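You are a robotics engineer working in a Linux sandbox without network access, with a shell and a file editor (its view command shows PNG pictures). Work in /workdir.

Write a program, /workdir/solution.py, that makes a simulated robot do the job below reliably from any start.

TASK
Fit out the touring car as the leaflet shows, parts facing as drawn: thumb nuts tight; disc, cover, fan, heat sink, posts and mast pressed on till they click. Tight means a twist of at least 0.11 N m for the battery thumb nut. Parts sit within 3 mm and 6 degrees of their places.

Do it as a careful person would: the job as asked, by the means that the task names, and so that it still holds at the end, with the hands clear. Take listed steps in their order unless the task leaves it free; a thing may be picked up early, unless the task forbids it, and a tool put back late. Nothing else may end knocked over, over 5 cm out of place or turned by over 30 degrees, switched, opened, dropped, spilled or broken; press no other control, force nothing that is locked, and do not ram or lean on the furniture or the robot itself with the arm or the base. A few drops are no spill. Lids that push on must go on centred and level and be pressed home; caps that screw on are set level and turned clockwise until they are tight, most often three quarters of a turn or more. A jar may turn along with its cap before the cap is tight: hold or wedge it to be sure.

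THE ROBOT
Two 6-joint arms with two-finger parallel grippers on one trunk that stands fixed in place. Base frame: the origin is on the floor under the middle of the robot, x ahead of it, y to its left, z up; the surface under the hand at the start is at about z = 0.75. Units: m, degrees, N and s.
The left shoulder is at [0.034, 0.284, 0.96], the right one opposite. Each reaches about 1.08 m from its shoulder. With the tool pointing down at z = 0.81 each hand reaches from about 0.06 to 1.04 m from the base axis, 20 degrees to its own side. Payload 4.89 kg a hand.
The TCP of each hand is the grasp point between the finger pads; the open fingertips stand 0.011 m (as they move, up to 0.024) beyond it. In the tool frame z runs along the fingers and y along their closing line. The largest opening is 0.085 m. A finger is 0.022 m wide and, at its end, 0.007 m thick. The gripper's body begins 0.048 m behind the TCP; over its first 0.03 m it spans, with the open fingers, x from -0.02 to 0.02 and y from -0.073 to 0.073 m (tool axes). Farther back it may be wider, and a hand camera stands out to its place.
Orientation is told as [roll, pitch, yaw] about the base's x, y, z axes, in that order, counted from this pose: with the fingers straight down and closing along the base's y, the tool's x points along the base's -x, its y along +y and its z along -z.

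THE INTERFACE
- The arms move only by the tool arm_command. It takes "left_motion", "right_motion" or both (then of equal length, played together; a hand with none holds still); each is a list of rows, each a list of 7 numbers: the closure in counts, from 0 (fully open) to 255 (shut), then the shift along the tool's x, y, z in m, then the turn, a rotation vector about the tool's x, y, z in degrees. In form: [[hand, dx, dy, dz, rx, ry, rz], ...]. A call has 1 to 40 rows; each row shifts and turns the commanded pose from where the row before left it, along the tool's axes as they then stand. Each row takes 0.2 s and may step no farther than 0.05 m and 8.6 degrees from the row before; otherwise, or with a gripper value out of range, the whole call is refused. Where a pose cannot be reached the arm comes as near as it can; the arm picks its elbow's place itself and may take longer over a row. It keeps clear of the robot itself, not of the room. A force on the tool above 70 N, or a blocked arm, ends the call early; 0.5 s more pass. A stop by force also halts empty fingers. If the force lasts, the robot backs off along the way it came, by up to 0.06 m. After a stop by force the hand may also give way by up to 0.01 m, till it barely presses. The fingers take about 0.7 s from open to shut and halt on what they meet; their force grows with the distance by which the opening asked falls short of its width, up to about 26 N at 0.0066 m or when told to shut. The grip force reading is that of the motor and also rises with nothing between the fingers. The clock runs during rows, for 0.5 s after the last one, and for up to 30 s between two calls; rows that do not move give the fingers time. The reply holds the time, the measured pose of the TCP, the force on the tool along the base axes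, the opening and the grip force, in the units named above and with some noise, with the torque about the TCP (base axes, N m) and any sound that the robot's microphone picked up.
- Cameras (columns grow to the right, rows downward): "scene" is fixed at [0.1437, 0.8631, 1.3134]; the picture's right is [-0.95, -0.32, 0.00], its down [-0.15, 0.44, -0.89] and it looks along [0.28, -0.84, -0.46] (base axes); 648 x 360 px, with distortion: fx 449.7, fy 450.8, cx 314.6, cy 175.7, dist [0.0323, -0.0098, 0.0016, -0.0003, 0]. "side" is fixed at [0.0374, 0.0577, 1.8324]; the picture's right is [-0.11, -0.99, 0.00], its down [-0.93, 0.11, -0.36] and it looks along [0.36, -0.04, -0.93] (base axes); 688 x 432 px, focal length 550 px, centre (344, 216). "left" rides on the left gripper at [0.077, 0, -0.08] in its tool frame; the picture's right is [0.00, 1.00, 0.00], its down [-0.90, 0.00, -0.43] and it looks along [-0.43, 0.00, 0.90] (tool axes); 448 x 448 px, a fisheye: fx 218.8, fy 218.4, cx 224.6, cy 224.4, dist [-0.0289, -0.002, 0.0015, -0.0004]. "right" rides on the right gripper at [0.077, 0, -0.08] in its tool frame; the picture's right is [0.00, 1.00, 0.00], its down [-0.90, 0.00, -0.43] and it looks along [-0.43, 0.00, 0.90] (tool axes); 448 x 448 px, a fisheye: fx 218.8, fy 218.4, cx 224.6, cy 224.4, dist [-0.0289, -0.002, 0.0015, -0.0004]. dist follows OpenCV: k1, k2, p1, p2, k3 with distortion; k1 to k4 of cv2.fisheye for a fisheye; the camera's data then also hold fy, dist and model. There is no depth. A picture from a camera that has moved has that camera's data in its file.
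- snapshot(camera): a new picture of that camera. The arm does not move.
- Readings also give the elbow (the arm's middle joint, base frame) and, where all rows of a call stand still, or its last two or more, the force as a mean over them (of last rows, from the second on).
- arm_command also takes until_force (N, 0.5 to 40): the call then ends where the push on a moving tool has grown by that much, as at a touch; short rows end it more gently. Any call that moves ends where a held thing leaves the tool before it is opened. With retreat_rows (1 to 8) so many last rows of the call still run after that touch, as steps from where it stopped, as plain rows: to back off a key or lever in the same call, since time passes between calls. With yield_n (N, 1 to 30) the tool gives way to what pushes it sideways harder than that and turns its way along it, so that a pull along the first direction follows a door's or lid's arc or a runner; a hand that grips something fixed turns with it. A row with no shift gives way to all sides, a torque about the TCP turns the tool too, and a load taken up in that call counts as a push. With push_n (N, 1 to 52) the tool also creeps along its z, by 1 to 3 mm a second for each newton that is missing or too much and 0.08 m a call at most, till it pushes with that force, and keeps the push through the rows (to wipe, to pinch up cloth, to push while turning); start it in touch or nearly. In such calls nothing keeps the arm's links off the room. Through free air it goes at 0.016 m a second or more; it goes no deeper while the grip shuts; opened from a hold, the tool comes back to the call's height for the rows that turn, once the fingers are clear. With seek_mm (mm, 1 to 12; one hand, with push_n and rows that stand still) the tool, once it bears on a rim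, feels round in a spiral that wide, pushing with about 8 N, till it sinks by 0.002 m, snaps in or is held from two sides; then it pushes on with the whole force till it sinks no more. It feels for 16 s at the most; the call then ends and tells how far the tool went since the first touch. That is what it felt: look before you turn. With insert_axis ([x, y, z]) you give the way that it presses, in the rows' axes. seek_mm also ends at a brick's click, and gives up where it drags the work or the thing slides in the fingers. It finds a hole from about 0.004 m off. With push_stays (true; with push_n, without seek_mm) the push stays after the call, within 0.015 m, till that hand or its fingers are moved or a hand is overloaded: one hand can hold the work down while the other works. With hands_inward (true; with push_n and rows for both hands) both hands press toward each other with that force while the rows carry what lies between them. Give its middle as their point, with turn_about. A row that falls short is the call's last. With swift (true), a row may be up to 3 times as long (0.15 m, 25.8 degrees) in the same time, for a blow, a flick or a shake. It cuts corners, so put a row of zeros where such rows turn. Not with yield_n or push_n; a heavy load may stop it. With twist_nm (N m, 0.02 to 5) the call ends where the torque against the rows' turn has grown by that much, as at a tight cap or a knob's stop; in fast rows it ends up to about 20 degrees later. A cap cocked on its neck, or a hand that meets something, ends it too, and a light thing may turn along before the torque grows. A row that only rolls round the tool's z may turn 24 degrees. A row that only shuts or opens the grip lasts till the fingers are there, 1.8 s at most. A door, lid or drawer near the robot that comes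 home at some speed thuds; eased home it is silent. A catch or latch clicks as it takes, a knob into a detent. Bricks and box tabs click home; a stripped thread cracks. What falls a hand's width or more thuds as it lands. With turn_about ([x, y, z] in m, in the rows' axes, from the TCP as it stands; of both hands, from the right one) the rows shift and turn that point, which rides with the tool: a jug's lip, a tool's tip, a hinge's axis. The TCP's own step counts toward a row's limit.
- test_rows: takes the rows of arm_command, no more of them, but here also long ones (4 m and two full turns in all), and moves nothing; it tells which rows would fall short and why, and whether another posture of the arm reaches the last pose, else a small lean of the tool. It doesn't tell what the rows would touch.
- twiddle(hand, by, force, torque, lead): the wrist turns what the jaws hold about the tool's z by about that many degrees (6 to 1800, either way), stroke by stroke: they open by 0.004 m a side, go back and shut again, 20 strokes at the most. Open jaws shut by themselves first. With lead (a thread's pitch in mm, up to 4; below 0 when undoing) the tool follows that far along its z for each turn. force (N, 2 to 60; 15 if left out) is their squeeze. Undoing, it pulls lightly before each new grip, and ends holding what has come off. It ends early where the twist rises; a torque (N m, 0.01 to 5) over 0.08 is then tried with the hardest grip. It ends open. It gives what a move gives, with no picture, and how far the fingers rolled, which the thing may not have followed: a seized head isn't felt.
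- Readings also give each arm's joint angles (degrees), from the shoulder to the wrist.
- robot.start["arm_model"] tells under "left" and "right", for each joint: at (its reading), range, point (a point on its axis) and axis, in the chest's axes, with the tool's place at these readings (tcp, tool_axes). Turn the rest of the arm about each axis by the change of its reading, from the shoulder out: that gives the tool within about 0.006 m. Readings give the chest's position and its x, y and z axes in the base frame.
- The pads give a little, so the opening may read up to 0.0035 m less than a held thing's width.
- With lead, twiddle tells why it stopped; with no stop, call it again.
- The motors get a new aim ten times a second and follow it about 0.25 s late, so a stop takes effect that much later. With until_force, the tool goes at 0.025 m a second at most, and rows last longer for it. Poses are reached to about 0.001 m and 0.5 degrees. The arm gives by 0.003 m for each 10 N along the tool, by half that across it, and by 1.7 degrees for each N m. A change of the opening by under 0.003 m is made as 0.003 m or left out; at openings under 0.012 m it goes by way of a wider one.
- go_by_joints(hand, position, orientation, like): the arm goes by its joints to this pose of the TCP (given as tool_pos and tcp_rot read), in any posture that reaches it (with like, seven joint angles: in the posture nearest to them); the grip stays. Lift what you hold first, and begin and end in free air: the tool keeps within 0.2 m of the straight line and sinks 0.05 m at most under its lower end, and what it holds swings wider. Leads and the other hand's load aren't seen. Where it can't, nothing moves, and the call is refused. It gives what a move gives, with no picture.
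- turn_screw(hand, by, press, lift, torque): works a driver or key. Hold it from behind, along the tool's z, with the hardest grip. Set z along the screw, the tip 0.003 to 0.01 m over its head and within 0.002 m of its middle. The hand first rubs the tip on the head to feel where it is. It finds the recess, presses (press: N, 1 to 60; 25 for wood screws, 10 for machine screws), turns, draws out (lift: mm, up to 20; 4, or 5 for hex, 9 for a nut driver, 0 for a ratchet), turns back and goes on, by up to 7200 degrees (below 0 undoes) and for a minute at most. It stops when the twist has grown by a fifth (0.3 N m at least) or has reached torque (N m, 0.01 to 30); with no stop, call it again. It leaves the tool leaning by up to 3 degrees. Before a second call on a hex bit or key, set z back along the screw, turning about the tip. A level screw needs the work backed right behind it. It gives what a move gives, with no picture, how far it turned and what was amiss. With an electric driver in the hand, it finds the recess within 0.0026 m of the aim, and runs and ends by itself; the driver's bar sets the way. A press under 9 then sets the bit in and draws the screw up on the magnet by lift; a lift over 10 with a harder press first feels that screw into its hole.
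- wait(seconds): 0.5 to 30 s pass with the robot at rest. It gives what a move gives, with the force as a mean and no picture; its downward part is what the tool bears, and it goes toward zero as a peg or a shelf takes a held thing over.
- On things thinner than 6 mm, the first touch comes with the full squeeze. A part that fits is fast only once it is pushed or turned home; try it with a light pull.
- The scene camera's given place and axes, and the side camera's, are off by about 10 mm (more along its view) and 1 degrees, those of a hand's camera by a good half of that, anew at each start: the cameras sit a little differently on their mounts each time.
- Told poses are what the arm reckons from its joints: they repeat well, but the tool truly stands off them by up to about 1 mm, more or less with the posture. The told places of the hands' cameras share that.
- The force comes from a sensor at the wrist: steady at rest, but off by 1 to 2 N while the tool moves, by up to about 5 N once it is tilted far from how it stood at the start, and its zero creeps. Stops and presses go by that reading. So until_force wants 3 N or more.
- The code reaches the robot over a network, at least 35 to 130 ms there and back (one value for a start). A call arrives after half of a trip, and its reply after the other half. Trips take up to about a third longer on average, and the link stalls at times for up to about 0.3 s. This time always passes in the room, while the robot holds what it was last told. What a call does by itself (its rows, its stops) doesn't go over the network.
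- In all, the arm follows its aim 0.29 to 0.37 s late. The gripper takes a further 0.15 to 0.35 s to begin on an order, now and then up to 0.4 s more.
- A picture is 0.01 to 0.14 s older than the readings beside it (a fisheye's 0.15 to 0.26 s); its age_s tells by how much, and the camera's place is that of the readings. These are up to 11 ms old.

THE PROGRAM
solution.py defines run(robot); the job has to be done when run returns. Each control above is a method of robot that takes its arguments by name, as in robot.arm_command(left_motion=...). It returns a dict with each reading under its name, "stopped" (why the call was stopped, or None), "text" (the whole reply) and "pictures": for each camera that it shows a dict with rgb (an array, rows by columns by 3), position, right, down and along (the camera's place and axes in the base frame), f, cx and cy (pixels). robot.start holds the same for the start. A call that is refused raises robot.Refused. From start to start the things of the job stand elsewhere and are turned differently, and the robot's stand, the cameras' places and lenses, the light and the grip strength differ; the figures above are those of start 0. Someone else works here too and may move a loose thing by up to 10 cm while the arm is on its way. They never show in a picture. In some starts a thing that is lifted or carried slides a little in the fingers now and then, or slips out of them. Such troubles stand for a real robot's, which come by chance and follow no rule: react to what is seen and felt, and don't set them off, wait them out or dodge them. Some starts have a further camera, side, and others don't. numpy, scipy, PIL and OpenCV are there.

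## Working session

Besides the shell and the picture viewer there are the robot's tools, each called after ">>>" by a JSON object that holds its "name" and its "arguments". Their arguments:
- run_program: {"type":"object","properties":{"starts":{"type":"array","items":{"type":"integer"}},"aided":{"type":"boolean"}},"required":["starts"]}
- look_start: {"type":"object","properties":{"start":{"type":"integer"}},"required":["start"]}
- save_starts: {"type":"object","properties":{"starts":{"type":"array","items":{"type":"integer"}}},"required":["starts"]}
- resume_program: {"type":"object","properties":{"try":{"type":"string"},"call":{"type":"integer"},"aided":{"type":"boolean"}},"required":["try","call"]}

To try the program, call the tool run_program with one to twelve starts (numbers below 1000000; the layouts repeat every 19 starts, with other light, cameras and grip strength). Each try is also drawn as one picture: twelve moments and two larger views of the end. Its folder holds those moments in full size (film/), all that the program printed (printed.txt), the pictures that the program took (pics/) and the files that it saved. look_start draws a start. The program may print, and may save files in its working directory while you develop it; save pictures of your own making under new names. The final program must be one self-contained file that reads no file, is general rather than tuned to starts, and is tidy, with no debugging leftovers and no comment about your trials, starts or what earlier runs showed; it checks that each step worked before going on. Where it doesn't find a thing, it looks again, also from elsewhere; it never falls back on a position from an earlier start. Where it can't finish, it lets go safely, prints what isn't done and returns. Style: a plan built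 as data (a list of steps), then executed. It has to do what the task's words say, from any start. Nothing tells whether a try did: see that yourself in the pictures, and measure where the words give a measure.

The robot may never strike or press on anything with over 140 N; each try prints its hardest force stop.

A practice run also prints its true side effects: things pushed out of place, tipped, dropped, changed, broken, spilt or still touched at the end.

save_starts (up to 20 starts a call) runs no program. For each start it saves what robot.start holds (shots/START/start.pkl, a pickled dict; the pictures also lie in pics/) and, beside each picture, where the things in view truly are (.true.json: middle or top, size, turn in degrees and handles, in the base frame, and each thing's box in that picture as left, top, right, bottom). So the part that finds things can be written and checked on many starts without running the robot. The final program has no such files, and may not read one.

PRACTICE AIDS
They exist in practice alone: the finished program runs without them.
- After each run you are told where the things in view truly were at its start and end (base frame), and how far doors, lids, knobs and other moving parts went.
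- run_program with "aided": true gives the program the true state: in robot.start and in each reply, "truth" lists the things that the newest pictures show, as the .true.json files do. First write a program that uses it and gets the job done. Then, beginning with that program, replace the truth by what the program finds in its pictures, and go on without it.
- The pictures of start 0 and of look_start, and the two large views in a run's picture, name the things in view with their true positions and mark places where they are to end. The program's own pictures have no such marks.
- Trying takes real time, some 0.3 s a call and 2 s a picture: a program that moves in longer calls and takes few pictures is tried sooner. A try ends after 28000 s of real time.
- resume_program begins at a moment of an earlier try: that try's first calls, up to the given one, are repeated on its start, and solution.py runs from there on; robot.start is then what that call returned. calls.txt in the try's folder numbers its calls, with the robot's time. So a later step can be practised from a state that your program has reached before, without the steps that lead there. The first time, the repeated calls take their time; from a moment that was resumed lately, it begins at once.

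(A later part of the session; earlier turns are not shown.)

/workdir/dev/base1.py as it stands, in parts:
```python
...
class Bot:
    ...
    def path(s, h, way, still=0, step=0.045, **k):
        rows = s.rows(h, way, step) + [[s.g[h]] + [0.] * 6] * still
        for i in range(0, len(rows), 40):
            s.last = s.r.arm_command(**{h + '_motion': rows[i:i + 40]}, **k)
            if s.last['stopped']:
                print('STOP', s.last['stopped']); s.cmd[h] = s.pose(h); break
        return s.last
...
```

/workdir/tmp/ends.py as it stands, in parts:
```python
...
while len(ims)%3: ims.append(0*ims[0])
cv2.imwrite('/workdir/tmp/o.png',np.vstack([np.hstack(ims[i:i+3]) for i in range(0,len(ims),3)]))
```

>>> {"name": "run_program", "arguments": {"starts": [190,191,192,193,197,201,202,194,206,208]}}

```text
start 190: the program ran to its end; ended at 3348 s after 1723 calls; force stops 0; side effects: none; picture: runs/023_start190/film.png
truly, at the start (base frame, m): car servo middle [0.689, 0.243, 0.77], turned -32.0 degrees; car receiver middle [0.327, 0.227, 0.767], turned -120.0 degrees; car speed controller middle [0.476, 0.236, 0.776], turned 165.0 degrees; car motor middle [0.356, -0.334, 0.784], turned 85.0 degrees; race battery middle [0.307, -0.175, 0.77], turned 81.0 degrees; battery strap middle [0.383, -0.1, 0.772], turned -90.0 degrees; foam bumper middle [0.644, 0.063, 0.775], turned 176.0 degrees; bumper plate middle [0.37, 0.078, 0.772], turned 65.0 degrees; lap transponder middle [0.386, -0.204, 0.772], turned 82.0 degrees; servo disc middle [0.495, 0.366, 0.77], turned -45.0 degrees; receiver cover middle [0.64, 0.322, 0.772], turned 32.0 degrees; cooling fan middle [0.634, 0.21, 0.771], turned 129.0 degrees; motor heat sink middle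 [0.68, -0.313, 0.758], turned 4.0 degrees; battery thumb nut middle [0.428, -0.17, 0.771], turned -119.0 degrees; battery thumb nut middle [0.558, -0.216, 0.771], turned -80.0 degrees; body shell post middle [0.449, 0.379, 0.773], turned -12.0 degrees
truly, at the end (base frame, m): car servo middle [0.507, 0.096, 0.815], turned -90.0 degrees; car receiver middle [0.507, 0.046, 0.803], turned -90.0 degrees; car speed controller middle [0.507, 0.0, 0.805], turned 89.0 degrees; car motor middle [0.516, -0.049, 0.813], turned -90.0 degrees; race battery middle [0.576, 0.025, 0.807], turned -90.0 degrees; battery strap middle [0.576, 0.024, 0.826], turned -90.0 degrees; foam bumper middle [0.543, 0.217, 0.804], turned -90.0 degrees; bumper plate middle [0.543, 0.208, 0.819], turned 90.0 degrees; lap transponder middle [0.579, 0.109, 0.801], turned 90.0 degrees; servo disc middle [0.507, 0.106, 0.836], turned -101.0 degrees; receiver cover middle [0.507, 0.046, 0.809], turned -90.0 degrees; cooling fan middle [0.507, 0.0, 0.819], turned -180.0 degrees; motor heat sink middle [0.511, -0.048, 0.83], turned -90.0 degrees; battery thumb nut middle [0.576, 0.085, 0.829], turned -159.0 degrees; battery thumb nut middle [0.576, -0.035, 0.829], turned -87.0 degrees; body shell post middle [0.571, -0.125, 0.865], turned 109.0 degrees
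seated: the motor at x = -73, y = 32 mm on the car
seated: the speed controller at x = -25, y = 36 mm on the car
seated: the receiver at x = 21, y = 36 mm on the car
seated: the servo at x = 72, y = 36 mm on the car
heat sink: the right arm did not arrive: stopped in row 18 (right hand): the held thing left the tool; the commanded pose is now the measured one
clicked on: the heat sink at x = -73, y = 32 mm on the car
clicked on: the fan at x = -25, y = 36 mm on the car
cover: the left arm did not arrive: stopped in row 8 (left hand): the held thing left the tool; the commanded pose is now the measured one
cover: it did not go in
cover: it did not go in
cover: it did not go in
cover: it did not go in
cover: the left arm did not arrive: stopped in row 8 (left hand): the held thing left the tool; the commanded pose is now the measured one
cover: it did not go in
clicked on: the disc at x = 81.8, y = 36 mm on the car
foam bumper: the fingers met something on their way to it
foam bumper: the fingers met something on their way to it
foam bumper: the fingers met something on their way to it
seated: the foam bumper at x = 191.6, y = 0 mm on the car
seated: the transponder at x = 85, y = -36 mm on the car
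seated: the battery at x = 0, y = -33 mm on the car
seated: the bumper plate at x = 184, y = 0 mm on the car
seated: the strap at x = 0, y = -33 mm on the car
tight: the thumb nut at x = 60, y = -33 mm on the car
tight: the thumb nut at x = -60, y = -33 mm on the car
clicked on: the mast at x = -87, y = -49 mm on the car
clicked on: the post at x = 184, y = 30 mm on the car
clicked on: the post at x = 184, y = -30 mm on the car
post: the left arm did not arrive: it fell short
clicked on: the post at x = -150, y = 28 mm on the car
clicked on: the post at x = -150, y = -28 mm on the car
cover: it did not go in
cover: it did not go in
cover: it did not go in
clicked on: the cover at x = 21, y = 36 mm on the car
all parts are fitted

start 191: the program ran to its end; ended at 1898 s after 1052 calls; force stops 0; side effects: none; picture: runs/023_start191/film.png
truly, at the start (base frame, m): car servo middle [0.495, 0.229, 0.786], turned -103.0 degrees; car receiver middle [0.713, 0.211, 0.766], turned 14.0 degrees; car speed controller middle [0.72, 0.282, 0.76], turned -102.0 degrees; car motor middle [0.556, -0.407, 0.768], turned 104.0 degrees; race battery middle [0.552, -0.197, 0.778], turned 28.0 degrees; battery strap middle [0.433, -0.1, 0.772], turned -90.0 degrees; foam bumper middle [0.425, 0.175, 0.775], turned 0.0 degrees; bumper plate middle [0.495, -0.004, 0.772], turned 13.0 degrees; lap transponder middle [0.493, -0.286, 0.772], turned 101.0 degrees; servo disc middle [0.58, 0.234, 0.77], turned 103.0 degrees; receiver cover middle [0.614, 0.304, 0.772], turned 66.0 degrees; cooling fan middle [0.72, 0.333, 0.762], turned 90.0 degrees; motor heat sink middle [0.657, -0.378, 0.767], turned -124.0 degrees; battery thumb nut middle [0.468,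 -0.17, 0.771], turned 103.0 degrees; battery thumb nut middle [0.348, -0.009, 0.755], turned -8.0 degrees; body shell post middle [0.49, 0.358, 0.773], turned -11.0 degrees
truly, at the end (base frame, m): car servo middle [0.557, 0.097, 0.815], turned -90.0 degrees; car receiver middle [0.556, 0.046, 0.803], turned 90.0 degrees; car speed controller middle [0.557, 0.0, 0.805], turned -90.0 degrees; car motor middle [0.565, -0.048, 0.813], turned -90.0 degrees; race battery middle [0.625, 0.025, 0.807], turned -90.0 degrees; battery strap middle [0.626, 0.025, 0.826], turned -90.0 degrees; foam bumper middle [0.592, 0.217, 0.804], turned -90.0 degrees; bumper plate middle [0.593, 0.209, 0.819], turned 90.0 degrees; lap transponder middle [0.629, 0.11, 0.801], turned -90.0 degrees; servo disc middle [0.557, 0.107, 0.835], turned 58.0 degrees; receiver cover middle [0.557, 0.046, 0.809], turned 90.0 degrees; cooling fan middle [0.557, 0.0, 0.819], turned 180.0 degrees; motor heat sink middle [0.561, -0.048, 0.83], turned 89.0 degrees; battery thumb nut middle [0.626, -0.035, 0.829], turned 89.0 degrees; battery thumb nut middle [0.626, 0.085, 0.829], turned -32.0 degrees; body shell post middle [0.623, 0.209, 0.839], turned 58.0 degrees
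seated: the motor at x = -73, y = 32 mm on the car
seated: the speed controller at x = -25, y = 36 mm on the car
seated: the receiver at x = 21, y = 36 mm on the car
seated: the servo at x = 72, y = 36 mm on the car
clicked on: the heat sink at x = -73, y = 32 mm on the car
clicked on: the fan at x = -25, y = 36 mm on the car
clicked on: the cover at x = 21, y = 36 mm on the car
clicked on: the disc at x = 81.8, y = 36 mm on the car
seated: the foam bumper at x = 191.6, y = 0 mm on the car
seated: the transponder at x = 85, y = -36 mm on the car
battery: the right arm did not arrive: it fell short
seated: the battery at x = 0, y = -33 mm on the car
seated: the bumper plate at x = 184, y = 0 mm on the car
seated: the strap at x = 0, y = -33 mm on the car
tight: the thumb nut at x = 60, y = -33 mm on the car
tight: the thumb nut at x = -60, y = -33 mm on the car
clicked on: the mast at x = -87, y = -49 mm on the car
clicked on: the post at x = 184, y = 30 mm on the car
clicked on: the post at x = 184, y = -30 mm on the car
clicked on: the post at x = -150, y = 28 mm on the car
clicked on: the post at x = -150, y = -28 mm on the car
all parts are fitted

start 192: the program ran to its end; ended at 1904 s after 972 calls; force stops 0; side effects: none; picture: runs/023_start192/film.png
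truly, at the start (base frame, m): car servo middle [0.586, 0.272, 0.786], turned 155.0 degrees; car receiver middle [0.582, 0.344, 0.774], turned -139.0 degrees; car speed controller middle [0.802, 0.313, 0.76], turned -15.0 degrees; car motor middle [0.811, -0.204, 0.768], turned 63.0 degrees; race battery middle [0.606, -0.315, 0.778], turned -91.0 degrees; battery strap middle [0.467, -0.154, 0.772], turned -89.0 degrees; foam bumper middle [0.453, 0.18, 0.775], turned -154.0 degrees; bumper plate middle [0.471, -0.013, 0.772], turned -17.0 degrees; lap transponder middle [0.503, -0.297, 0.772], turned 31.0 degrees; servo disc middle [0.749, 0.358, 0.77], turned 178.0 degrees; receiver cover middle [0.732, 0.284, 0.772], turned 110.0 degrees; cooling fan middle [0.541, 0.217, 0.771], turned -102.0 degrees; motor heat sink middle [0.749, -0.174, 0.774], turned 93.0 degrees; battery thumb nut middle [0.516, -0.178, 0.771], turned -15.0 degrees; battery thumb nut middle [0.422, -0.167, 0.755], turned 173.0 degrees; body shell post middle [0.533, 0.313, 0.773], turned -82.0 degrees
truly, at the end (base frame, m): car servo middle [0.606, 0.097, 0.815], turned -90.0 degrees; car receiver middle [0.607, 0.046, 0.803], turned -90.0 degrees; car speed controller middle [0.607, 0.0, 0.805], turned -90.0 degrees; car motor middle [0.616, -0.048, 0.813], turned -90.0 degrees; race battery middle [0.675, 0.025, 0.807], turned -90.0 degrees; battery strap middle [0.676, 0.025, 0.826], turned -90.0 degrees; foam bumper middle [0.643, 0.217, 0.804], turned -90.0 degrees; bumper plate middle [0.642, 0.209, 0.819], turned -90.0 degrees; lap transponder middle [0.679, 0.11, 0.801], turned 90.0 degrees; servo disc middle [0.606, 0.107, 0.836], turned 170.0 degrees; receiver cover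 middle [0.607, 0.046, 0.809], turned 90.0 degrees; cooling fan middle [0.607, 0.0, 0.819], turned -90.0 degrees; motor heat sink middle [0.611, -0.048, 0.83], turned 90.0 degrees; battery thumb nut middle [0.676, 0.085, 0.829], turned 45.0 degrees; battery thumb nut middle [0.676, -0.035, 0.829], turned 159.0 degrees; body shell post middle [0.673, 0.209, 0.839], turned 19.0 degrees
seated: the motor at x = -73, y = 32 mm on the car
seated: the speed controller at x = -25, y = 36 mm on the car
seated: the receiver at x = 21, y = 36 mm on the car
seated: the servo at x = 72, y = 36 mm on the car
clicked on: the heat sink at x = -73, y = 32 mm on the car
clicked on: the fan at x = -25, y = 36 mm on the car
clicked on: the cover at x = 21, y = 36 mm on the car
clicked on: the disc at x = 81.8, y = 36 mm on the car
seated: the foam bumper at x = 191.6, y = 0 mm on the car
seated: the transponder at x = 85, y = -36 mm on the car
seated: the battery at x = 0, y = -33 mm on the car
seated: the bumper plate at x = 184, y = 0 mm on the car
seated: the strap at x = 0, y = -33 mm on the car
tight: the thumb nut at x = 60, y = -33 mm on the car
tight: the thumb nut at x = -60, y = -33 mm on the car
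clicked on: the mast at x = -87, y = -49 mm on the car
clicked on: the post at x = 184, y = 30 mm on the car
clicked on: the post at x = 184, y = -30 mm on the car
clicked on: the post at x = -150, y = 28 mm on the car
clicked on: the post at x = -150, y = -28 mm on the car
all parts are fitted

start 193: the program ran to its end; ended at 2123 s after 1125 calls; force stops 0; side effects: none; picture: runs/023_start193/film.png
truly, at the start (base frame, m): car servo middle [0.842, 0.066, 0.77], turned 94.0 degrees; car receiver middle [0.449, -0.005, 0.758], turned -124.0 degrees; car speed controller middle [0.775, 0.181, 0.776], turned -27.0 degrees; car motor middle [0.457, -0.241, 0.768], turned -162.0 degrees; race battery middle [0.799, -0.356, 0.778], turned 10.0 degrees; battery strap middle [0.556, -0.191, 0.772], turned 93.0 degrees; foam bumper middle [0.479, 0.207, 0.769], turned -179.0 degrees; bumper plate middle [0.482, 0.052, 0.769], turned -108.0 degrees; lap transponder middle [0.667, -0.437, 0.758], turned -10.0 degrees; servo disc middle [0.746, 0.261, 0.77], turned 92.0 degrees; receiver cover middle [0.833, 0.152, 0.756], turned -29.0 degrees; cooling fan middle [0.826, 0.254, 0.755], turned 168.0 degrees; motor heat sink middle [0.509, -0.358, 0.774], turned -75.0 degrees; battery thumb nut middle [0.599, -0.236, 0.771], turned -73.0 degrees; battery thumb nut middle [0.477, -0.312, 0.755], turned -161.0 degrees; body shell post middle [0.554, 0.292, 0.773], turned 10.0 degrees
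truly, at the end (base frame, m): car servo middle [0.657, 0.046, 0.815], turned -90.0 degrees; car receiver middle [0.657, -0.005, 0.803], turned -90.0 degrees; car speed controller middle [0.657, -0.051, 0.805], turned -90.0 degrees; car motor middle [0.666, -0.098, 0.813], turned -90.0 degrees; race battery middle [0.726, -0.025, 0.807], turned -90.0 degrees; battery strap middle [0.726, -0.026, 0.826], turned 90.0 degrees; foam bumper middle [0.692, 0.16, 0.834], turned -90.0 degrees; bumper plate middle [0.48, 0.052, 0.769], turned -109.0 degrees; lap transponder middle [0.729, 0.06, 0.801], turned 90.0 degrees; servo disc middle [0.657, 0.056, 0.836], turned 48.0 degrees; receiver cover middle [0.657, -0.004, 0.809], turned -90.0 degrees; cooling fan middle [0.657, -0.051, 0.819], turned 90.0 degrees; motor heat sink middle [0.661, -0.098, 0.83], turned 90.0 degrees; battery thumb nut middle [0.726, 0.035, 0.829], turned -46.0 degrees; battery thumb nut middle [0.726, -0.085, 0.829], turned -149.0 degrees; body shell post middle [0.554, 0.292, 0.773], turned 10.0 degrees
seated: the motor at x = -73, y = 32 mm on the car
seated: the speed controller at x = -25, y = 36 mm on the car
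seated: the receiver at x = 21, y = 36 mm on the car
seated: the servo at x = 72, y = 36 mm on the car
clicked on: the heat sink at x = -73, y = 32 mm on the car
clicked on: the fan at x = -25, y = 36 mm on the car
clicked on: the cover at x = 21, y = 36 mm on the car
clicked on: the disc at x = 81.8, y = 36 mm on the car
foam bumper: it slipped out of the fingers
foam bumper: it cannot be made out
foam bumper: the left hand has no room to grip it
foam bumper: the right hand has no room to grip it
foam bumper: the left hand has no room to grip it
foam bumper: the right hand has no room to grip it
foam bumper: the left hand has no room to grip it
seated: the transponder at x = 85, y = -36 mm on the car
seated: the battery at x = 0, y = -33 mm on the car
seated: the strap at x = 0, y = -33 mm on the car
tight: the thumb nut at x = 60, y = -33 mm on the car
tight: the thumb nut at x = -60, y = -33 mm on the car
clicked on: the mast at x = -87, y = -49 mm on the car
clicked on: the post at x = -150, y = 28 mm on the car
clicked on: the post at x = -150, y = -28 mm on the car
foam bumper: the left hand has no room to grip it
foam bumper: the right hand has no room to grip it
foam bumper: the left hand has no room to grip it
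foam bumper: the right hand has no room to grip it
foam bumper: the left hand has no room to grip it
foam bumper: the right hand has no room to grip it
foam bumper: the left hand has no room to grip it
not done: the foam bumper at x = 191.6, y = 0 mm on the car
not done: the bumper plate at x = 184, y = 0 mm on the car
not done: the post at x = 184, y = 30 mm on the car
not done: the post at x = 184, y = -30 mm on the car

start 197: the program ran to its end; ended at 2125 s after 1141 calls; force stops 0; side effects: none; picture: runs/023_start197/film.png
truly, at the start (base frame, m): car servo middle [0.829, 0.224, 0.77], turned 127.0 degrees; car receiver middle [0.646, 0.277, 0.774], turned 6.0 degrees; car speed controller middle [0.596, -0.101, 0.776], turned -107.0 degrees; car motor middle [0.733, -0.24, 0.784], turned 84.0 degrees; race battery middle [0.498, -0.386, 0.778], turned -113.0 degrees; battery strap middle [0.66, -0.399, 0.772], turned -114.0 degrees; foam bumper middle [0.462, 0.085, 0.759], turned -10.0 degrees; bumper plate middle [0.533, -0.01, 0.772], turned 0.0 degrees; lap transponder middle [0.799, -0.442, 0.762], turned -168.0 degrees; servo disc middle [0.814, 0.12, 0.754], turned 39.0 degrees; receiver cover middle [0.822, 0.304, 0.764], turned -27.0 degrees; cooling fan middle [0.736, 0.242, 0.771], turned -97.0 degrees; motor heat sink middle [0.859, -0.311, 0.758], turned 117.0 degrees; battery thumb nut middle [0.598, -0.263, 0.771], turned -176.0 degrees; battery thumb nut middle [0.522, -0.301, 0.771], turned 35.0 degrees; body shell post middle [0.595, 0.203, 0.773], turned -104.0 degrees
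truly, at the end (base frame, m): car servo middle [0.656, 0.046, 0.815], turned -90.0 degrees; car receiver middle [0.656, -0.004, 0.803], turned -90.0 degrees; car speed controller middle [0.657, -0.051, 0.805], turned -90.0 degrees; car motor middle [0.666, -0.099, 0.813], turned -90.0 degrees; race battery middle [0.725, -0.026, 0.807], turned -90.0 degrees; battery strap middle [0.726, -0.026, 0.826], turned -90.0 degrees; foam bumper middle [0.692, 0.166, 0.804], turned -90.0 degrees; bumper plate middle [0.692, 0.158, 0.819], turned -90.0 degrees; lap transponder middle [0.728, 0.059, 0.801], turned -90.0 degrees; servo disc middle [0.656, 0.056, 0.836], turned 59.0 degrees; receiver cover middle [0.657, -0.005, 0.809], turned -90.0 degrees; cooling fan middle [0.657, -0.051, 0.819], turned 0.0 degrees; motor heat sink middle [0.661, -0.099, 0.83], turned -90.0 degrees; battery thumb nut middle [0.726, 0.035, 0.829], turned 156.0 degrees; battery thumb nut middle [0.726, -0.085, 0.829], turned 80.0 degrees; body shell post middle [0.662, 0.158, 0.839], turned 149.0 degrees
seated: the motor at x = -73, y = 32 mm on the car
seated: the speed controller at x = -25, y = 36 mm on the car
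seated: the receiver at x = 21, y = 36 mm on the car
seated: the servo at x = 72, y = 36 mm on the car
clicked on: the heat sink at x = -73, y = 32 mm on the car
clicked on: the fan at x = -25, y = 36 mm on the car
clicked on: the cover at x = 21, y = 36 mm on the car
clicked on: the disc at x = 81.8, y = 36 mm on the car
foam bumper: it slipped out of the fingers
foam bumper: the left hand has no room to grip it
foam bumper: the right hand has no room to grip it
seated: the foam bumper at x = 191.6, y = 0 mm on the car
seated: the transponder at x = 85, y = -36 mm on the car
seated: the battery at x = 0, y = -33 mm on the car
seated: the bumper plate at x = 184, y = 0 mm on the car
seated: the strap at x = 0, y = -33 mm on the car
tight: the thumb nut at x = 60, y = -33 mm on the car
tight: the thumb nut at x = -60, y = -33 mm on the car
clicked on: the mast at x = -87, y = -49 mm on the car
clicked on: the post at x = 184, y = 30 mm on the car
clicked on: the post at x = 184, y = -30 mm on the car
clicked on: the post at x = -150, y = 28 mm on the car
clicked on: the post at x = -150, y = -28 mm on the car
all parts are fitted

start 201: the program ran to its end; ended at 3558 s after 1795 calls; force stops 0; side effects: none; picture: runs/023_start201/film.png
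truly, at the start (base frame, m): car servo middle [0.671, 0.2, 0.77], turned 78.0 degrees; car receiver middle [0.321, 0.363, 0.758], turned -20.0 degrees; car speed controller middle [0.662, 0.128, 0.769], turned -91.0 degrees; car motor middle [0.635, -0.36, 0.768], turned 55.0 degrees; race battery middle [0.489, -0.276, 0.778], turned -91.0 degrees; battery strap middle [0.359, -0.199, 0.772], turned -87.0 degrees; foam bumper middle [0.381, 0.24, 0.775], turned 88.0 degrees; bumper plate middle [0.429, 0.082, 0.772], turned -56.0 degrees; lap transponder middle [0.399, -0.297, 0.772], turned -4.0 degrees; servo disc middle [0.424, 0.153, 0.77], turned 55.0 degrees; receiver cover middle [0.661, 0.307, 0.767], turned 69.0 degrees; cooling fan middle [0.688, 0.385, 0.755], turned 137.0 degrees; motor heat sink middle [0.324, -0.077, 0.766], turned 37.0 degrees; battery thumb nut middle [0.468, -0.127, 0.771], turned -115.0 degrees; battery thumb nut middle [0.31, 0.011, 0.755], turned -88.0 degrees; body shell post middle [0.457, 0.313, 0.773], turned 18.0 degrees
truly, at the end (base frame, m): car servo middle [0.507, 0.147, 0.815], turned -90.0 degrees; car receiver middle [0.506, 0.096, 0.803], turned -90.0 degrees; car speed controller middle [0.507, 0.05, 0.805], turned -90.0 degrees; car motor middle [0.516, 0.002, 0.813], turned -90.0 degrees; race battery middle [0.576, 0.075, 0.807], turned -90.0 degrees; battery strap middle [0.576, 0.075, 0.826], turned -90.0 degrees; foam bumper middle [0.542, 0.267, 0.804], turned -90.0 degrees; bumper plate middle [0.542, 0.259, 0.819], turned -90.0 degrees; lap transponder middle [0.579, 0.16, 0.801], turned 90.0 degrees; servo disc middle [0.507, 0.157, 0.836], turned 76.0 degrees; receiver cover middle [0.507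, 0.096, 0.809], turned 90.0 degrees; cooling fan middle [0.507, 0.05, 0.819], turned -180.0 degrees; motor heat sink middle [0.511, 0.002, 0.83], turned 90.0 degrees; battery thumb nut middle [0.576, 0.135, 0.829], turned -94.0 degrees; battery thumb nut middle [0.576, 0.015, 0.829], turned -57.0 degrees; body shell post middle [0.513, 0.259, 0.839], turned -169.0 degrees
seated: the motor at x = -73, y = 32 mm on the car
seated: the speed controller at x = -25, y = 36 mm on the car
seated: the receiver at x = 21, y = 36 mm on the car
seated: the servo at x = 72, y = 36 mm on the car
clicked on: the heat sink at x = -73, y = 32 mm on the car
clicked on: the fan at x = -25, y = 36 mm on the car
cover: it did not go in
cover: it did not go in
cover: it did not go in
cover: it did not go in
cover: it did not go in
cover: it did not go in
cover: it did not go in
clicked on: the disc at x = 81.8, y = 36 mm on the car
seated: the foam bumper at x = 191.6, y = 0 mm on the car
seated: the transponder at x = 85, y = -36 mm on the car
battery: it slipped out of the fingers
battery: it slipped out of the fingers
battery: the fingers did not close on it
battery: the fingers did not close on it
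seated: the battery at x = 0, y = -33 mm on the car
seated: the bumper plate at x = 184, y = 0 mm on the car
seated: the strap at x = 0, y = -33 mm on the car
tight: the thumb nut at x = 60, y = -33 mm on the car
tight: the thumb nut at x = -60, y = -33 mm on the car
clicked on: the mast at x = -87, y = -49 mm on the car
clicked on: the post at x = 184, y = 30 mm on the car
clicked on: the post at x = 184, y = -30 mm on the car
clicked on: the post at x = -150, y = 28 mm on the car
clicked on: the post at x = -150, y = -28 mm on the car
cover: it did not go in
cover: it did not go in
cover: it did not go in
clicked on: the cover at x = 21, y = 36 mm on the car
all parts are fitted

start 202: the program ran to its end; ended at 2271 s after 1216 calls; force stops 0; side effects: none; picture: runs/023_start202/film.png
truly, at the start (base frame, m): car servo middle [0.441, 0.228, 0.76], turned 65.0 degrees; car receiver middle [0.839, 0.051, 0.758], turned -79.0 degrees; car speed controller middle [0.77, 0.153, 0.776], turned -4.0 degrees; car motor middle [0.868, -0.29, 0.768], turned 164.0 degrees; race battery middle [0.719, -0.513, 0.772], turned 52.0 degrees; battery strap middle [0.511, -0.238, 0.772], turned -109.0 degrees; foam bumper middle [0.529, 0.051, 0.775], turned -53.0 degrees; bumper plate middle [0.464, -0.074, 0.756], turned 4.0 degrees; lap transponder middle [0.445, -0.262, 0.756], turned 60.0 degrees; servo disc middle [0.856, 0.179, 0.754], turned -65.0 degrees; receiver cover middle [0.775, 0.252, 0.772], turned -86.0 degrees; cooling fan middle [0.478, 0.156, 0.762], turned -97.0 degrees; motor heat sink middle [0.795, -0.389, 0.774], turned 57.0 degrees; battery thumb nut middle [0.638, -0.235, 0.771], turned 83.0 degrees; battery thumb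 nut middle [0.79, -0.28, 0.773], turned 152.0 degrees; body shell post middle [0.588, 0.235, 0.773], turned -104.0 degrees
truly, at the end (base frame, m): car servo middle [0.657, -0.003, 0.815], turned -90.0 degrees; car receiver middle [0.657, -0.054, 0.803], turned -90.0 degrees; car speed controller middle [0.657, -0.1, 0.805], turned -90.0 degrees; car motor middle [0.666, -0.148, 0.813], turned -90.0 degrees; race battery middle [0.726, -0.075, 0.807], turned -90.0 degrees; battery strap middle [0.726, -0.075, 0.826], turned -90.0 degrees; foam bumper middle [0.693, 0.117, 0.804], turned -90.0 degrees; bumper plate middle [0.693, 0.109, 0.819], turned 90.0 degrees; lap transponder middle [0.729, 0.01, 0.801], turned 90.0 degrees; servo disc middle [0.657, 0.007, 0.836], turned -71.0 degrees; receiver cover middle [0.657, -0.054, 0.809], turned -90.0 degrees; cooling fan middle [0.657, -0.1, 0.819], turned -90.0 degrees; motor heat sink middle [0.661, -0.148, 0.83], turned 90.0 degrees; battery thumb nut middle [0.726, -0.015, 0.829], turned 56.0 degrees; battery thumb nut middle [0.726, -0.135, 0.829], turned -66.0 degrees; body shell post middle [0.721, -0.225, 0.865], turned -125.0 degrees
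seated: the motor at x = -73, y = 32 mm on the car
speed controller: the fingers did not close on it
seated: the speed controller at x = -25, y = 36 mm on the car
seated: the receiver at x = 21, y = 36 mm on the car
servo: the left arm did not arrive: stopped in row 5 (left hand): the held thing left the tool; the commanded pose is now the measured one
seated: the servo at x = 72, y = 36 mm on the car
clicked on: the heat sink at x = -73, y = 32 mm on the car
clicked on: the fan at x = -25, y = 36 mm on the car
clicked on: the cover at x = 21, y = 36 mm on the car
clicked on: the disc at x = 81.8, y = 36 mm on the car
seated: the foam bumper at x = 191.6, y = 0 mm on the car
seated: the transponder at x = 85, y = -36 mm on the car
seated: the battery at x = 0, y = -33 mm on the car
seated: the bumper plate at x = 184, y = 0 mm on the car
seated: the strap at x = 0, y = -33 mm on the car
tight: the thumb nut at x = 60, y = -33 mm on the car
tight: the thumb nut at x = -60, y = -33 mm on the car
clicked on: the mast at x = -87, y = -49 mm on the car
clicked on: the post at x = 184, y = 30 mm on the car
clicked on: the post at x = 184, y = -30 mm on the car
clicked on: the post at x = -150, y = 28 mm on the car
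clicked on: the post at x = -150, y = -28 mm on the car
all parts are fitted

start 194: the program ran to its end; ended at 1829 s after 961 calls; force stops 0; side effects: none; picture: runs/023_start194/film.png
truly, at the start (base frame, m): car servo middle [0.794, 0.317, 0.786], turned 91.0 degrees; car receiver middle [0.663, 0.277, 0.774], turned 87.0 degrees; car speed controller middle [0.491, 0.143, 0.776], turned -79.0 degrees; car motor middle [0.494, -0.272, 0.784], turned 115.0 degrees; race battery middle [0.483, -0.182, 0.777], turned -5.0 degrees; battery strap middle [0.65, -0.417, 0.772], turned 0.0 degrees; foam bumper middle [0.466, 0.024, 0.759], turned -2.0 degrees; bumper plate middle [0.557, -0.048, 0.772], turned -57.0 degrees; lap transponder middle [0.798, -0.455, 0.756], turned -169.0 degrees; servo disc middle [0.794, 0.179, 0.77], turned -66.0 degrees; receiver cover middle [0.755, 0.242, 0.772], turned 6.0 degrees; cooling fan middle [0.597, 0.054, 0.771], turned -70.0 degrees; motor heat sink middle [0.526, -0.41, 0.774], turned 66.0 degrees; battery thumb nut middle [0.587, -0.171, 0.771], turned -134.0 degrees; battery thumb nut middle [0.71, -0.351, 0.771], turned -16.0 degrees; body shell post middle [0.579, 0.289, 0.773], turned 12.0 degrees
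truly, at the end (base frame, m): car servo middle [0.657, 0.047, 0.815], turned -90.0 degrees; car receiver middle [0.657, -0.003, 0.803], turned 90.0 degrees; car speed controller middle [0.657, -0.05, 0.805], turned -90.0 degrees; car motor middle [0.666, -0.098, 0.813], turned -90.0 degrees; race battery middle [0.726, -0.025, 0.807], turned -90.0 degrees; battery strap middle [0.726, -0.025, 0.826], turned 90.0 degrees; foam bumper middle [0.693, 0.168, 0.804], turned -90.0 degrees; bumper plate middle [0.693, 0.159, 0.819], turned -90.0 degrees; lap transponder middle [0.729, 0.06, 0.801], turned -90.0 degrees; servo disc middle [0.657, 0.057, 0.836], turned -52.0 degrees; receiver cover middle [0.657, -0.004, 0.809], turned -90.0 degrees; cooling fan middle [0.657, -0.05, 0.819], turned 0.0 degrees; motor heat sink middle [0.661, -0.098, 0.83], turned 90.0 degrees; battery thumb nut middle [0.726, 0.035, 0.829], turned -133.0 degrees; battery thumb nut middle [0.726, -0.085, 0.829], turned -30.0 degrees; body shell post middle [0.721, -0.175, 0.865], turned 169.0 degrees
seated: the motor at x = -73, y = 32 mm on the car
seated: the speed controller at x = -25, y = 36 mm on the car
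seated: the receiver at x = 21, y = 36 mm on the car
seated: the servo at x = 72, y = 36 mm on the car
clicked on: the heat sink at x = -73, y = 32 mm on the car
clicked on: the fan at x = -25, y = 36 mm on the car
clicked on: the cover at x = 21, y = 36 mm on the car
clicked on: the disc at x = 81.8, y = 36 mm on the car
foam bumper: the fingers did not close on it
seated: the foam bumper at x = 191.6, y = 0 mm on the car
seated: the transponder at x = 85, y = -36 mm on the car
seated: the battery at x = 0, y = -33 mm on the car
seated: the bumper plate at x = 184, y = 0 mm on the car
seated: the strap at x = 0, y = -33 mm on the car
tight: the thumb nut at x = 60, y = -33 mm on the car
tight: the thumb nut at x = -60, y = -33 mm on the car
clicked on: the mast at x = -87, y = -49 mm on the car
clicked on: the post at x = 184, y = 30 mm on the car
clicked on: the post at x = 184, y = -30 mm on the car
clicked on: the post at x = -150, y = 28 mm on the car
clicked on: the post at x = -150, y = -28 mm on the car
all parts are fitted

start 206: the program ran to its end; ended at 1916 s after 995 calls; force stops 0; side effects: none; picture: runs/023_start206/film.png
truly, at the start (base frame, m): car servo middle [0.737, 0.4, 0.786], turned -139.0 degrees; car receiver middle [0.769, 0.292, 0.758], turned -160.0 degrees; car speed controller middle [0.407, 0.079, 0.766], turned -107.0 degrees; car motor middle [0.805, -0.224, 0.768], turned -1.0 degrees; race battery middle [0.6, -0.373, 0.771], turned 113.0 degrees; battery strap middle [0.486, -0.071, 0.772], turned 56.0 degrees; foam bumper middle [0.513, 0.21, 0.775], turned -56.0 degrees; bumper plate middle [0.763, -0.043, 0.756], turned 179.0 degrees; lap transponder middle [0.662, -0.129, 0.772], turned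 14.0 degrees; servo disc middle [0.796, 0.355, 0.754], turned -7.0 degrees; receiver cover middle [0.722, 0.238, 0.772], turned 177.0 degrees; cooling fan middle [0.73, 0.125, 0.771], turned 170.0 degrees; motor heat sink middle [0.468, -0.24, 0.774], turned 89.0 degrees; battery thumb nut middle [0.582, -0.09, 0.771], turned 1.0 degrees; battery thumb nut middle [0.716, -0.362, 0.755], turned -31.0 degrees; body shell post middle [0.522, 0.359, 0.774], turned 66.0 degrees
truly, at the end (base frame, m): car servo middle [0.607, 0.146, 0.815], turned -90.0 degrees; car receiver middle [0.607, 0.096, 0.803], turned -90.0 degrees; car speed controller middle [0.607, 0.049, 0.805], turned 90.0 degrees; car motor middle [0.616, 0.001, 0.813], turned -90.0 degrees; race battery middle [0.676, 0.075, 0.807], turned -90.0 degrees; battery strap middle [0.676, 0.075, 0.826], turned 90.0 degrees; foam bumper middle [0.643, 0.266, 0.804], turned -90.0 degrees; bumper plate middle [0.643, 0.258, 0.819], turned 90.0 degrees; lap transponder middle [0.679, 0.159, 0.801], turned 90.0 degrees; servo disc middle [0.607, 0.156, 0.836], turned -48.0 degrees; receiver cover middle [0.607, 0.096, 0.809], turned -90.0 degrees; cooling fan middle [0.607, 0.049, 0.819], turned 90.0 degrees; motor heat sink middle [0.611, 0.002, 0.83], turned 90.0 degrees; battery thumb nut middle [0.676, 0.135, 0.829], turned -38.0 degrees; battery thumb nut middle [0.676, 0.015, 0.829], turned -45.0 degrees; body shell post middle [0.673, 0.259, 0.839], turned 3.0 degrees
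seated: the motor at x = -73, y = 32 mm on the car
seated: the speed controller at x = -25, y = 36 mm on the car
seated: the receiver at x = 21, y = 36 mm on the car
seated: the servo at x = 72, y = 36 mm on the car
clicked on: the heat sink at x = -73, y = 32 mm on the car
clicked on: the fan at x = -25, y = 36 mm on the car
clicked on: the cover at x = 21, y = 36 mm on the car
clicked on: the disc at x = 81.8, y = 36 mm on the car
seated: the foam bumper at x = 191.6, y = 0 mm on the car
seated: the transponder at x = 85, y = -36 mm on the car
seated: the battery at x = 0, y = -33 mm on the car
seated: the bumper plate at x = 184, y = 0 mm on the car
seated: the strap at x = 0, y = -33 mm on the car
tight: the thumb nut at x = 60, y = -33 mm on the car
tight: the thumb nut at x = -60, y = -33 mm on the car
clicked on: the mast at x = -87, y = -49 mm on the car
clicked on: the post at x = 184, y = 30 mm on the car
clicked on: the post at x = 184, y = -30 mm on the car
clicked on: the post at x = -150, y = 28 mm on the car
clicked on: the post at x = -150, y = -28 mm on the car
all parts are fitted

start 208: the program ran to its end; ended at 2888 s after 1464 calls; force stops 0; side effects: none; picture: runs/023_start208/film.png
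truly, at the start (base frame, m): car servo middle [0.734, 0.004, 0.76], turned 65.0 degrees; car receiver middle [0.59, 0.286, 0.774], turned -94.0 degrees; car speed controller middle [0.44, 0.103, 0.776], turned 159.0 degrees; car motor middle [0.588, -0.17, 0.784], turned 147.0 degrees; race battery middle [0.395, -0.168, 0.778], turned 169.0 degrees; battery strap middle [0.397, -0.052, 0.772], turned -107.0 degrees; foam bumper middle [0.364, 0.226, 0.759], turned -6.0 degrees; bumper plate middle [0.367, 0.096, 0.756], turned -160.0 degrees; lap transponder middle [0.685, -0.354, 0.756], turned -38.0 degrees; servo disc middle [0.705, 0.414, 0.76], turned 92.0 degrees; receiver cover middle [0.457, 0.263, 0.772], turned -68.0 degrees; cooling fan middle [0.43, 0.188, 0.771], turned -170.0 degrees; motor heat sink middle [0.614, -0.258, 0.774], turned 24.0 degrees; battery thumb nut middle [0.474, -0.146, 0.771], turned -46.0 degrees; battery thumb nut middle [0.713, -0.171, 0.755], turned 7.0 degrees; body shell post middle [0.47, 0.34, 0.789], turned -90.0 degrees
truly, at the end (base frame, m): car servo middle [0.557, 0.147, 0.815], turned -90.0 degrees; car receiver middle [0.557, 0.097, 0.803], turned -90.0 degrees; car speed controller middle [0.558, 0.05, 0.805], turned 90.0 degrees; car motor middle [0.566, 0.002, 0.813], turned -90.0 degrees; race battery middle [0.626, 0.075, 0.807], turned -90.0 degrees; battery strap middle [0.626, 0.076, 0.826], turned -90.0 degrees; foam bumper middle [0.593, 0.268, 0.804], turned -90.0 degrees; bumper plate middle [0.593, 0.26, 0.819], turned 90.0 degrees; lap transponder middle [0.629, 0.161, 0.801], turned -90.0 degrees; servo disc middle [0.557, 0.157, 0.836], turned 150.0 degrees; receiver cover middle [0.557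, 0.097, 0.809], turned -90.0 degrees; cooling fan middle [0.558, 0.05, 0.819], turned 90.0 degrees; motor heat sink middle [0.561, 0.003, 0.83], turned 90.0 degrees; battery thumb nut middle [0.626, 0.136, 0.829], turned 3.0 degrees; battery thumb nut middle [0.626, 0.016, 0.829], turned 0.0 degrees; body shell post middle [0.563, 0.26, 0.839], turned -89.0 degrees
seated: the motor at x = -73, y = 32 mm on the car
seated: the speed controller at x = -25, y = 36 mm on the car
seated: the receiver at x = 21, y = 36 mm on the car
servo: the left arm did not arrive: stopped in row 8 (left hand): the held thing left the tool; the commanded pose is now the measured one
seated: the servo at x = 72, y = 36 mm on the car
clicked on: the heat sink at x = -73, y = 32 mm on the car
clicked on: the fan at x = -25, y = 36 mm on the car
clicked on: the cover at x = 21, y = 36 mm on the car
clicked on: the disc at x = 81.8, y = 36 mm on the car
seated: the foam bumper at x = 191.6, y = 0 mm on the car
seated: the transponder at x = 85, y = -36 mm on the car
seated: the battery at x = 0, y = -33 mm on the car
seated: the bumper plate at x = 184, y = 0 mm on the car
strap: the right arm did not arrive: stopped in row 6 (right hand): the held thing left the tool; the commanded pose is now the measured one
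seated: the strap at x = 0, y = -33 mm on the car
tight: the thumb nut at x = 60, y = -33 mm on the car
tight: the thumb nut at x = -60, y = -33 mm on the car
mast: the right hand has no room to grip it
mast: the left hand has no room to grip it
mast: the right hand has no room to grip it
mast: the left hand has no room to grip it
mast: the left hand has no room to grip it
mast: the right hand has no room to grip it
mast: it is nowhere to be seen
clicked on: the post at x = 184, y = 30 mm on the car
clicked on: the post at x = 184, y = -30 mm on the car
clicked on: the post at x = -150, y = 28 mm on the car
clicked on: the post at x = -150, y = -28 mm on the car
mast: the left hand has no room to grip it
mast: the right hand has no room to grip it
mast: the left hand has no room to grip it
mast: the right hand has no room to grip it
mast: the left hand has no room to grip it
mast: the right hand has no room to grip it
mast: the left hand has no room to grip it
not done: the mast at x = -87, y = -49 mm on the car
```

```bash
cd /workdir; ls runs/023_start208/pics | wc -l; ls runs/023_start208/pics | tail -4; ls runs/023_start208/film; cat runs/023_start208/pics/$(ls runs/023_start208/pics | grep json | tail -1) | head -c 600
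```

```text
562
995_right.json
995_right.png
998_right.json
998_right.png
00_0s.png
01_47s.png
02_147s.png
03_233s.png
04_372s.png
05_569s.png
06_876s.png
07_1080s.png
08_1426s.png
09_1772s.png
10_2464s.png
11_2888s.png
{"position": [0.4709, -0.0971, 0.9712], "right": [-0.0009, 1.0, 0.0095], "down": [0.9023, -0.0033, 0.4312], "along": [0.4312, 0.009, -0.9022], "f": 218.8, "cx": 224.6, "cy": 224.4, "fy": 218.4, "dist": [-0.0289, -0.002, 0.0015, -0.0004], "model": "fisheye", "age_s": 0.222}
```

View /workdir/runs/023_start208/film.png

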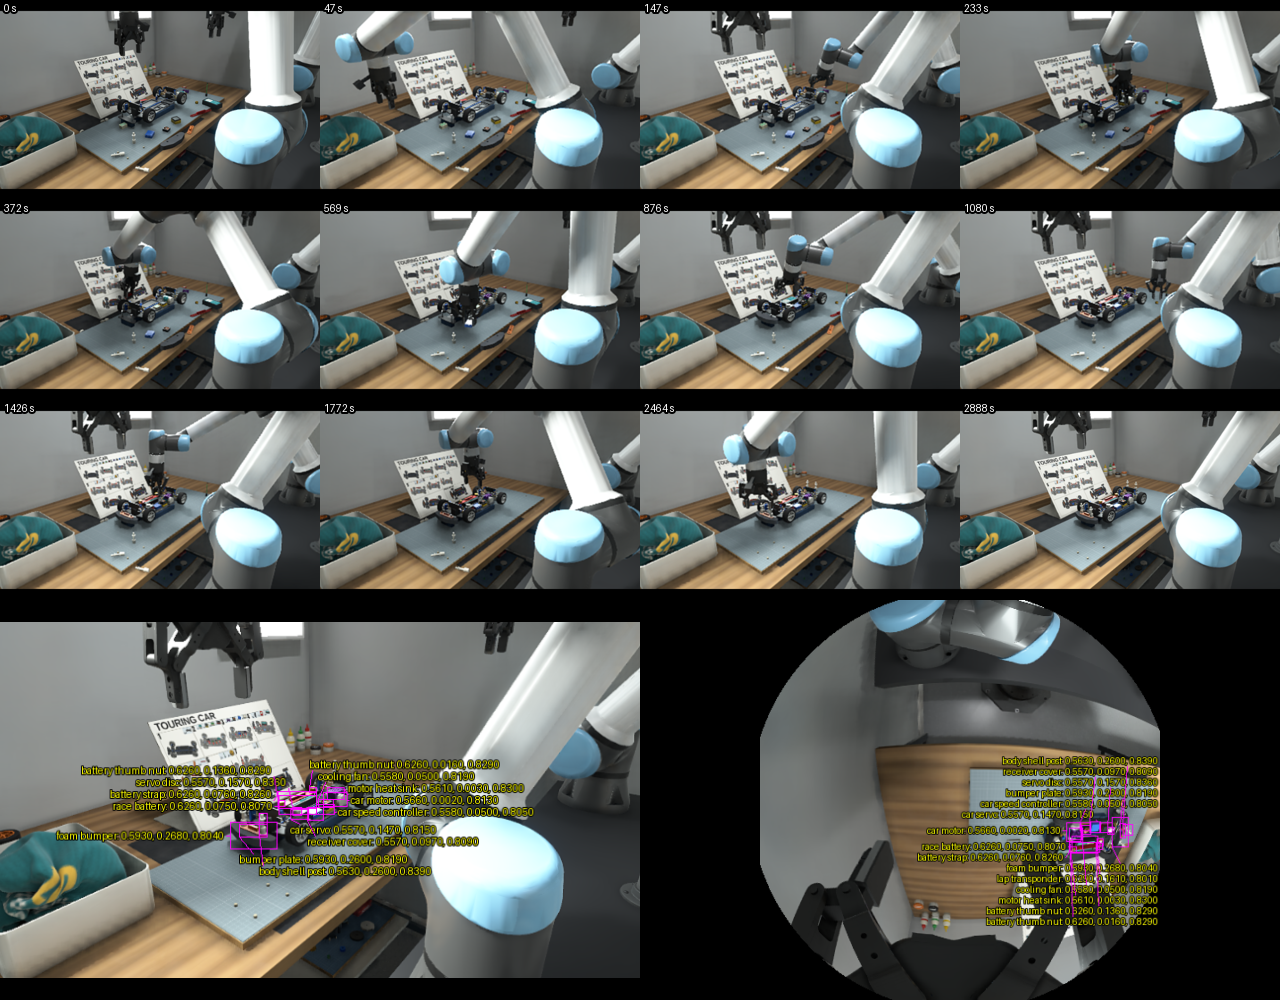

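```bash
cd /workdir; cat > tmp/pics.py <<'E'
import sys,glob,cv2,numpy as np,os
# pics.py run:from[:count[:stride]] ...   program's own pictures from a call number on
ims=[]
for a in sys.argv[1:]:
    p=a.split(':'); r=p[0]; c=int(p[1]); n=int(p[2]) if len(p)>2 else 3; st=int(p[3]) if len(p)>3 else 1
    fs=sorted(glob.glob(f'/workdir/runs/{r.replace("_","_start")}/pics/*.png'),key=lambda f:int(os.path.basename(f).split('_')[0]))
    fs=fs[c:] if c<0 else [f for f in fs if int(os.path.basename(f).split('_')[0])>=c]
    for f in fs[::st][:n]:
        im=cv2.imread(f)[40:340,74:374]; im=(255*(im/255.)**0.75).astype(np.uint8); im=cv2.resize(im,(400,400),interpolation=cv2.INTER_CUBIC)
        cv2.putText(im,r+' '+os.path.basename(f)[:-4],(4,14),0,.45,(0,255,255)); ims.append(im)
while len(ims)%3: ims.append(0*ims[0])
cv2.imwrite('/workdir/tmp/o.png',np.vstack([np.hstack(ims[i:i+3]) for i in range(0,len(ims),3)]))
E
./py tmp/pics.py 023_208:-3 023_193:-3
```

```text
(no output)
```

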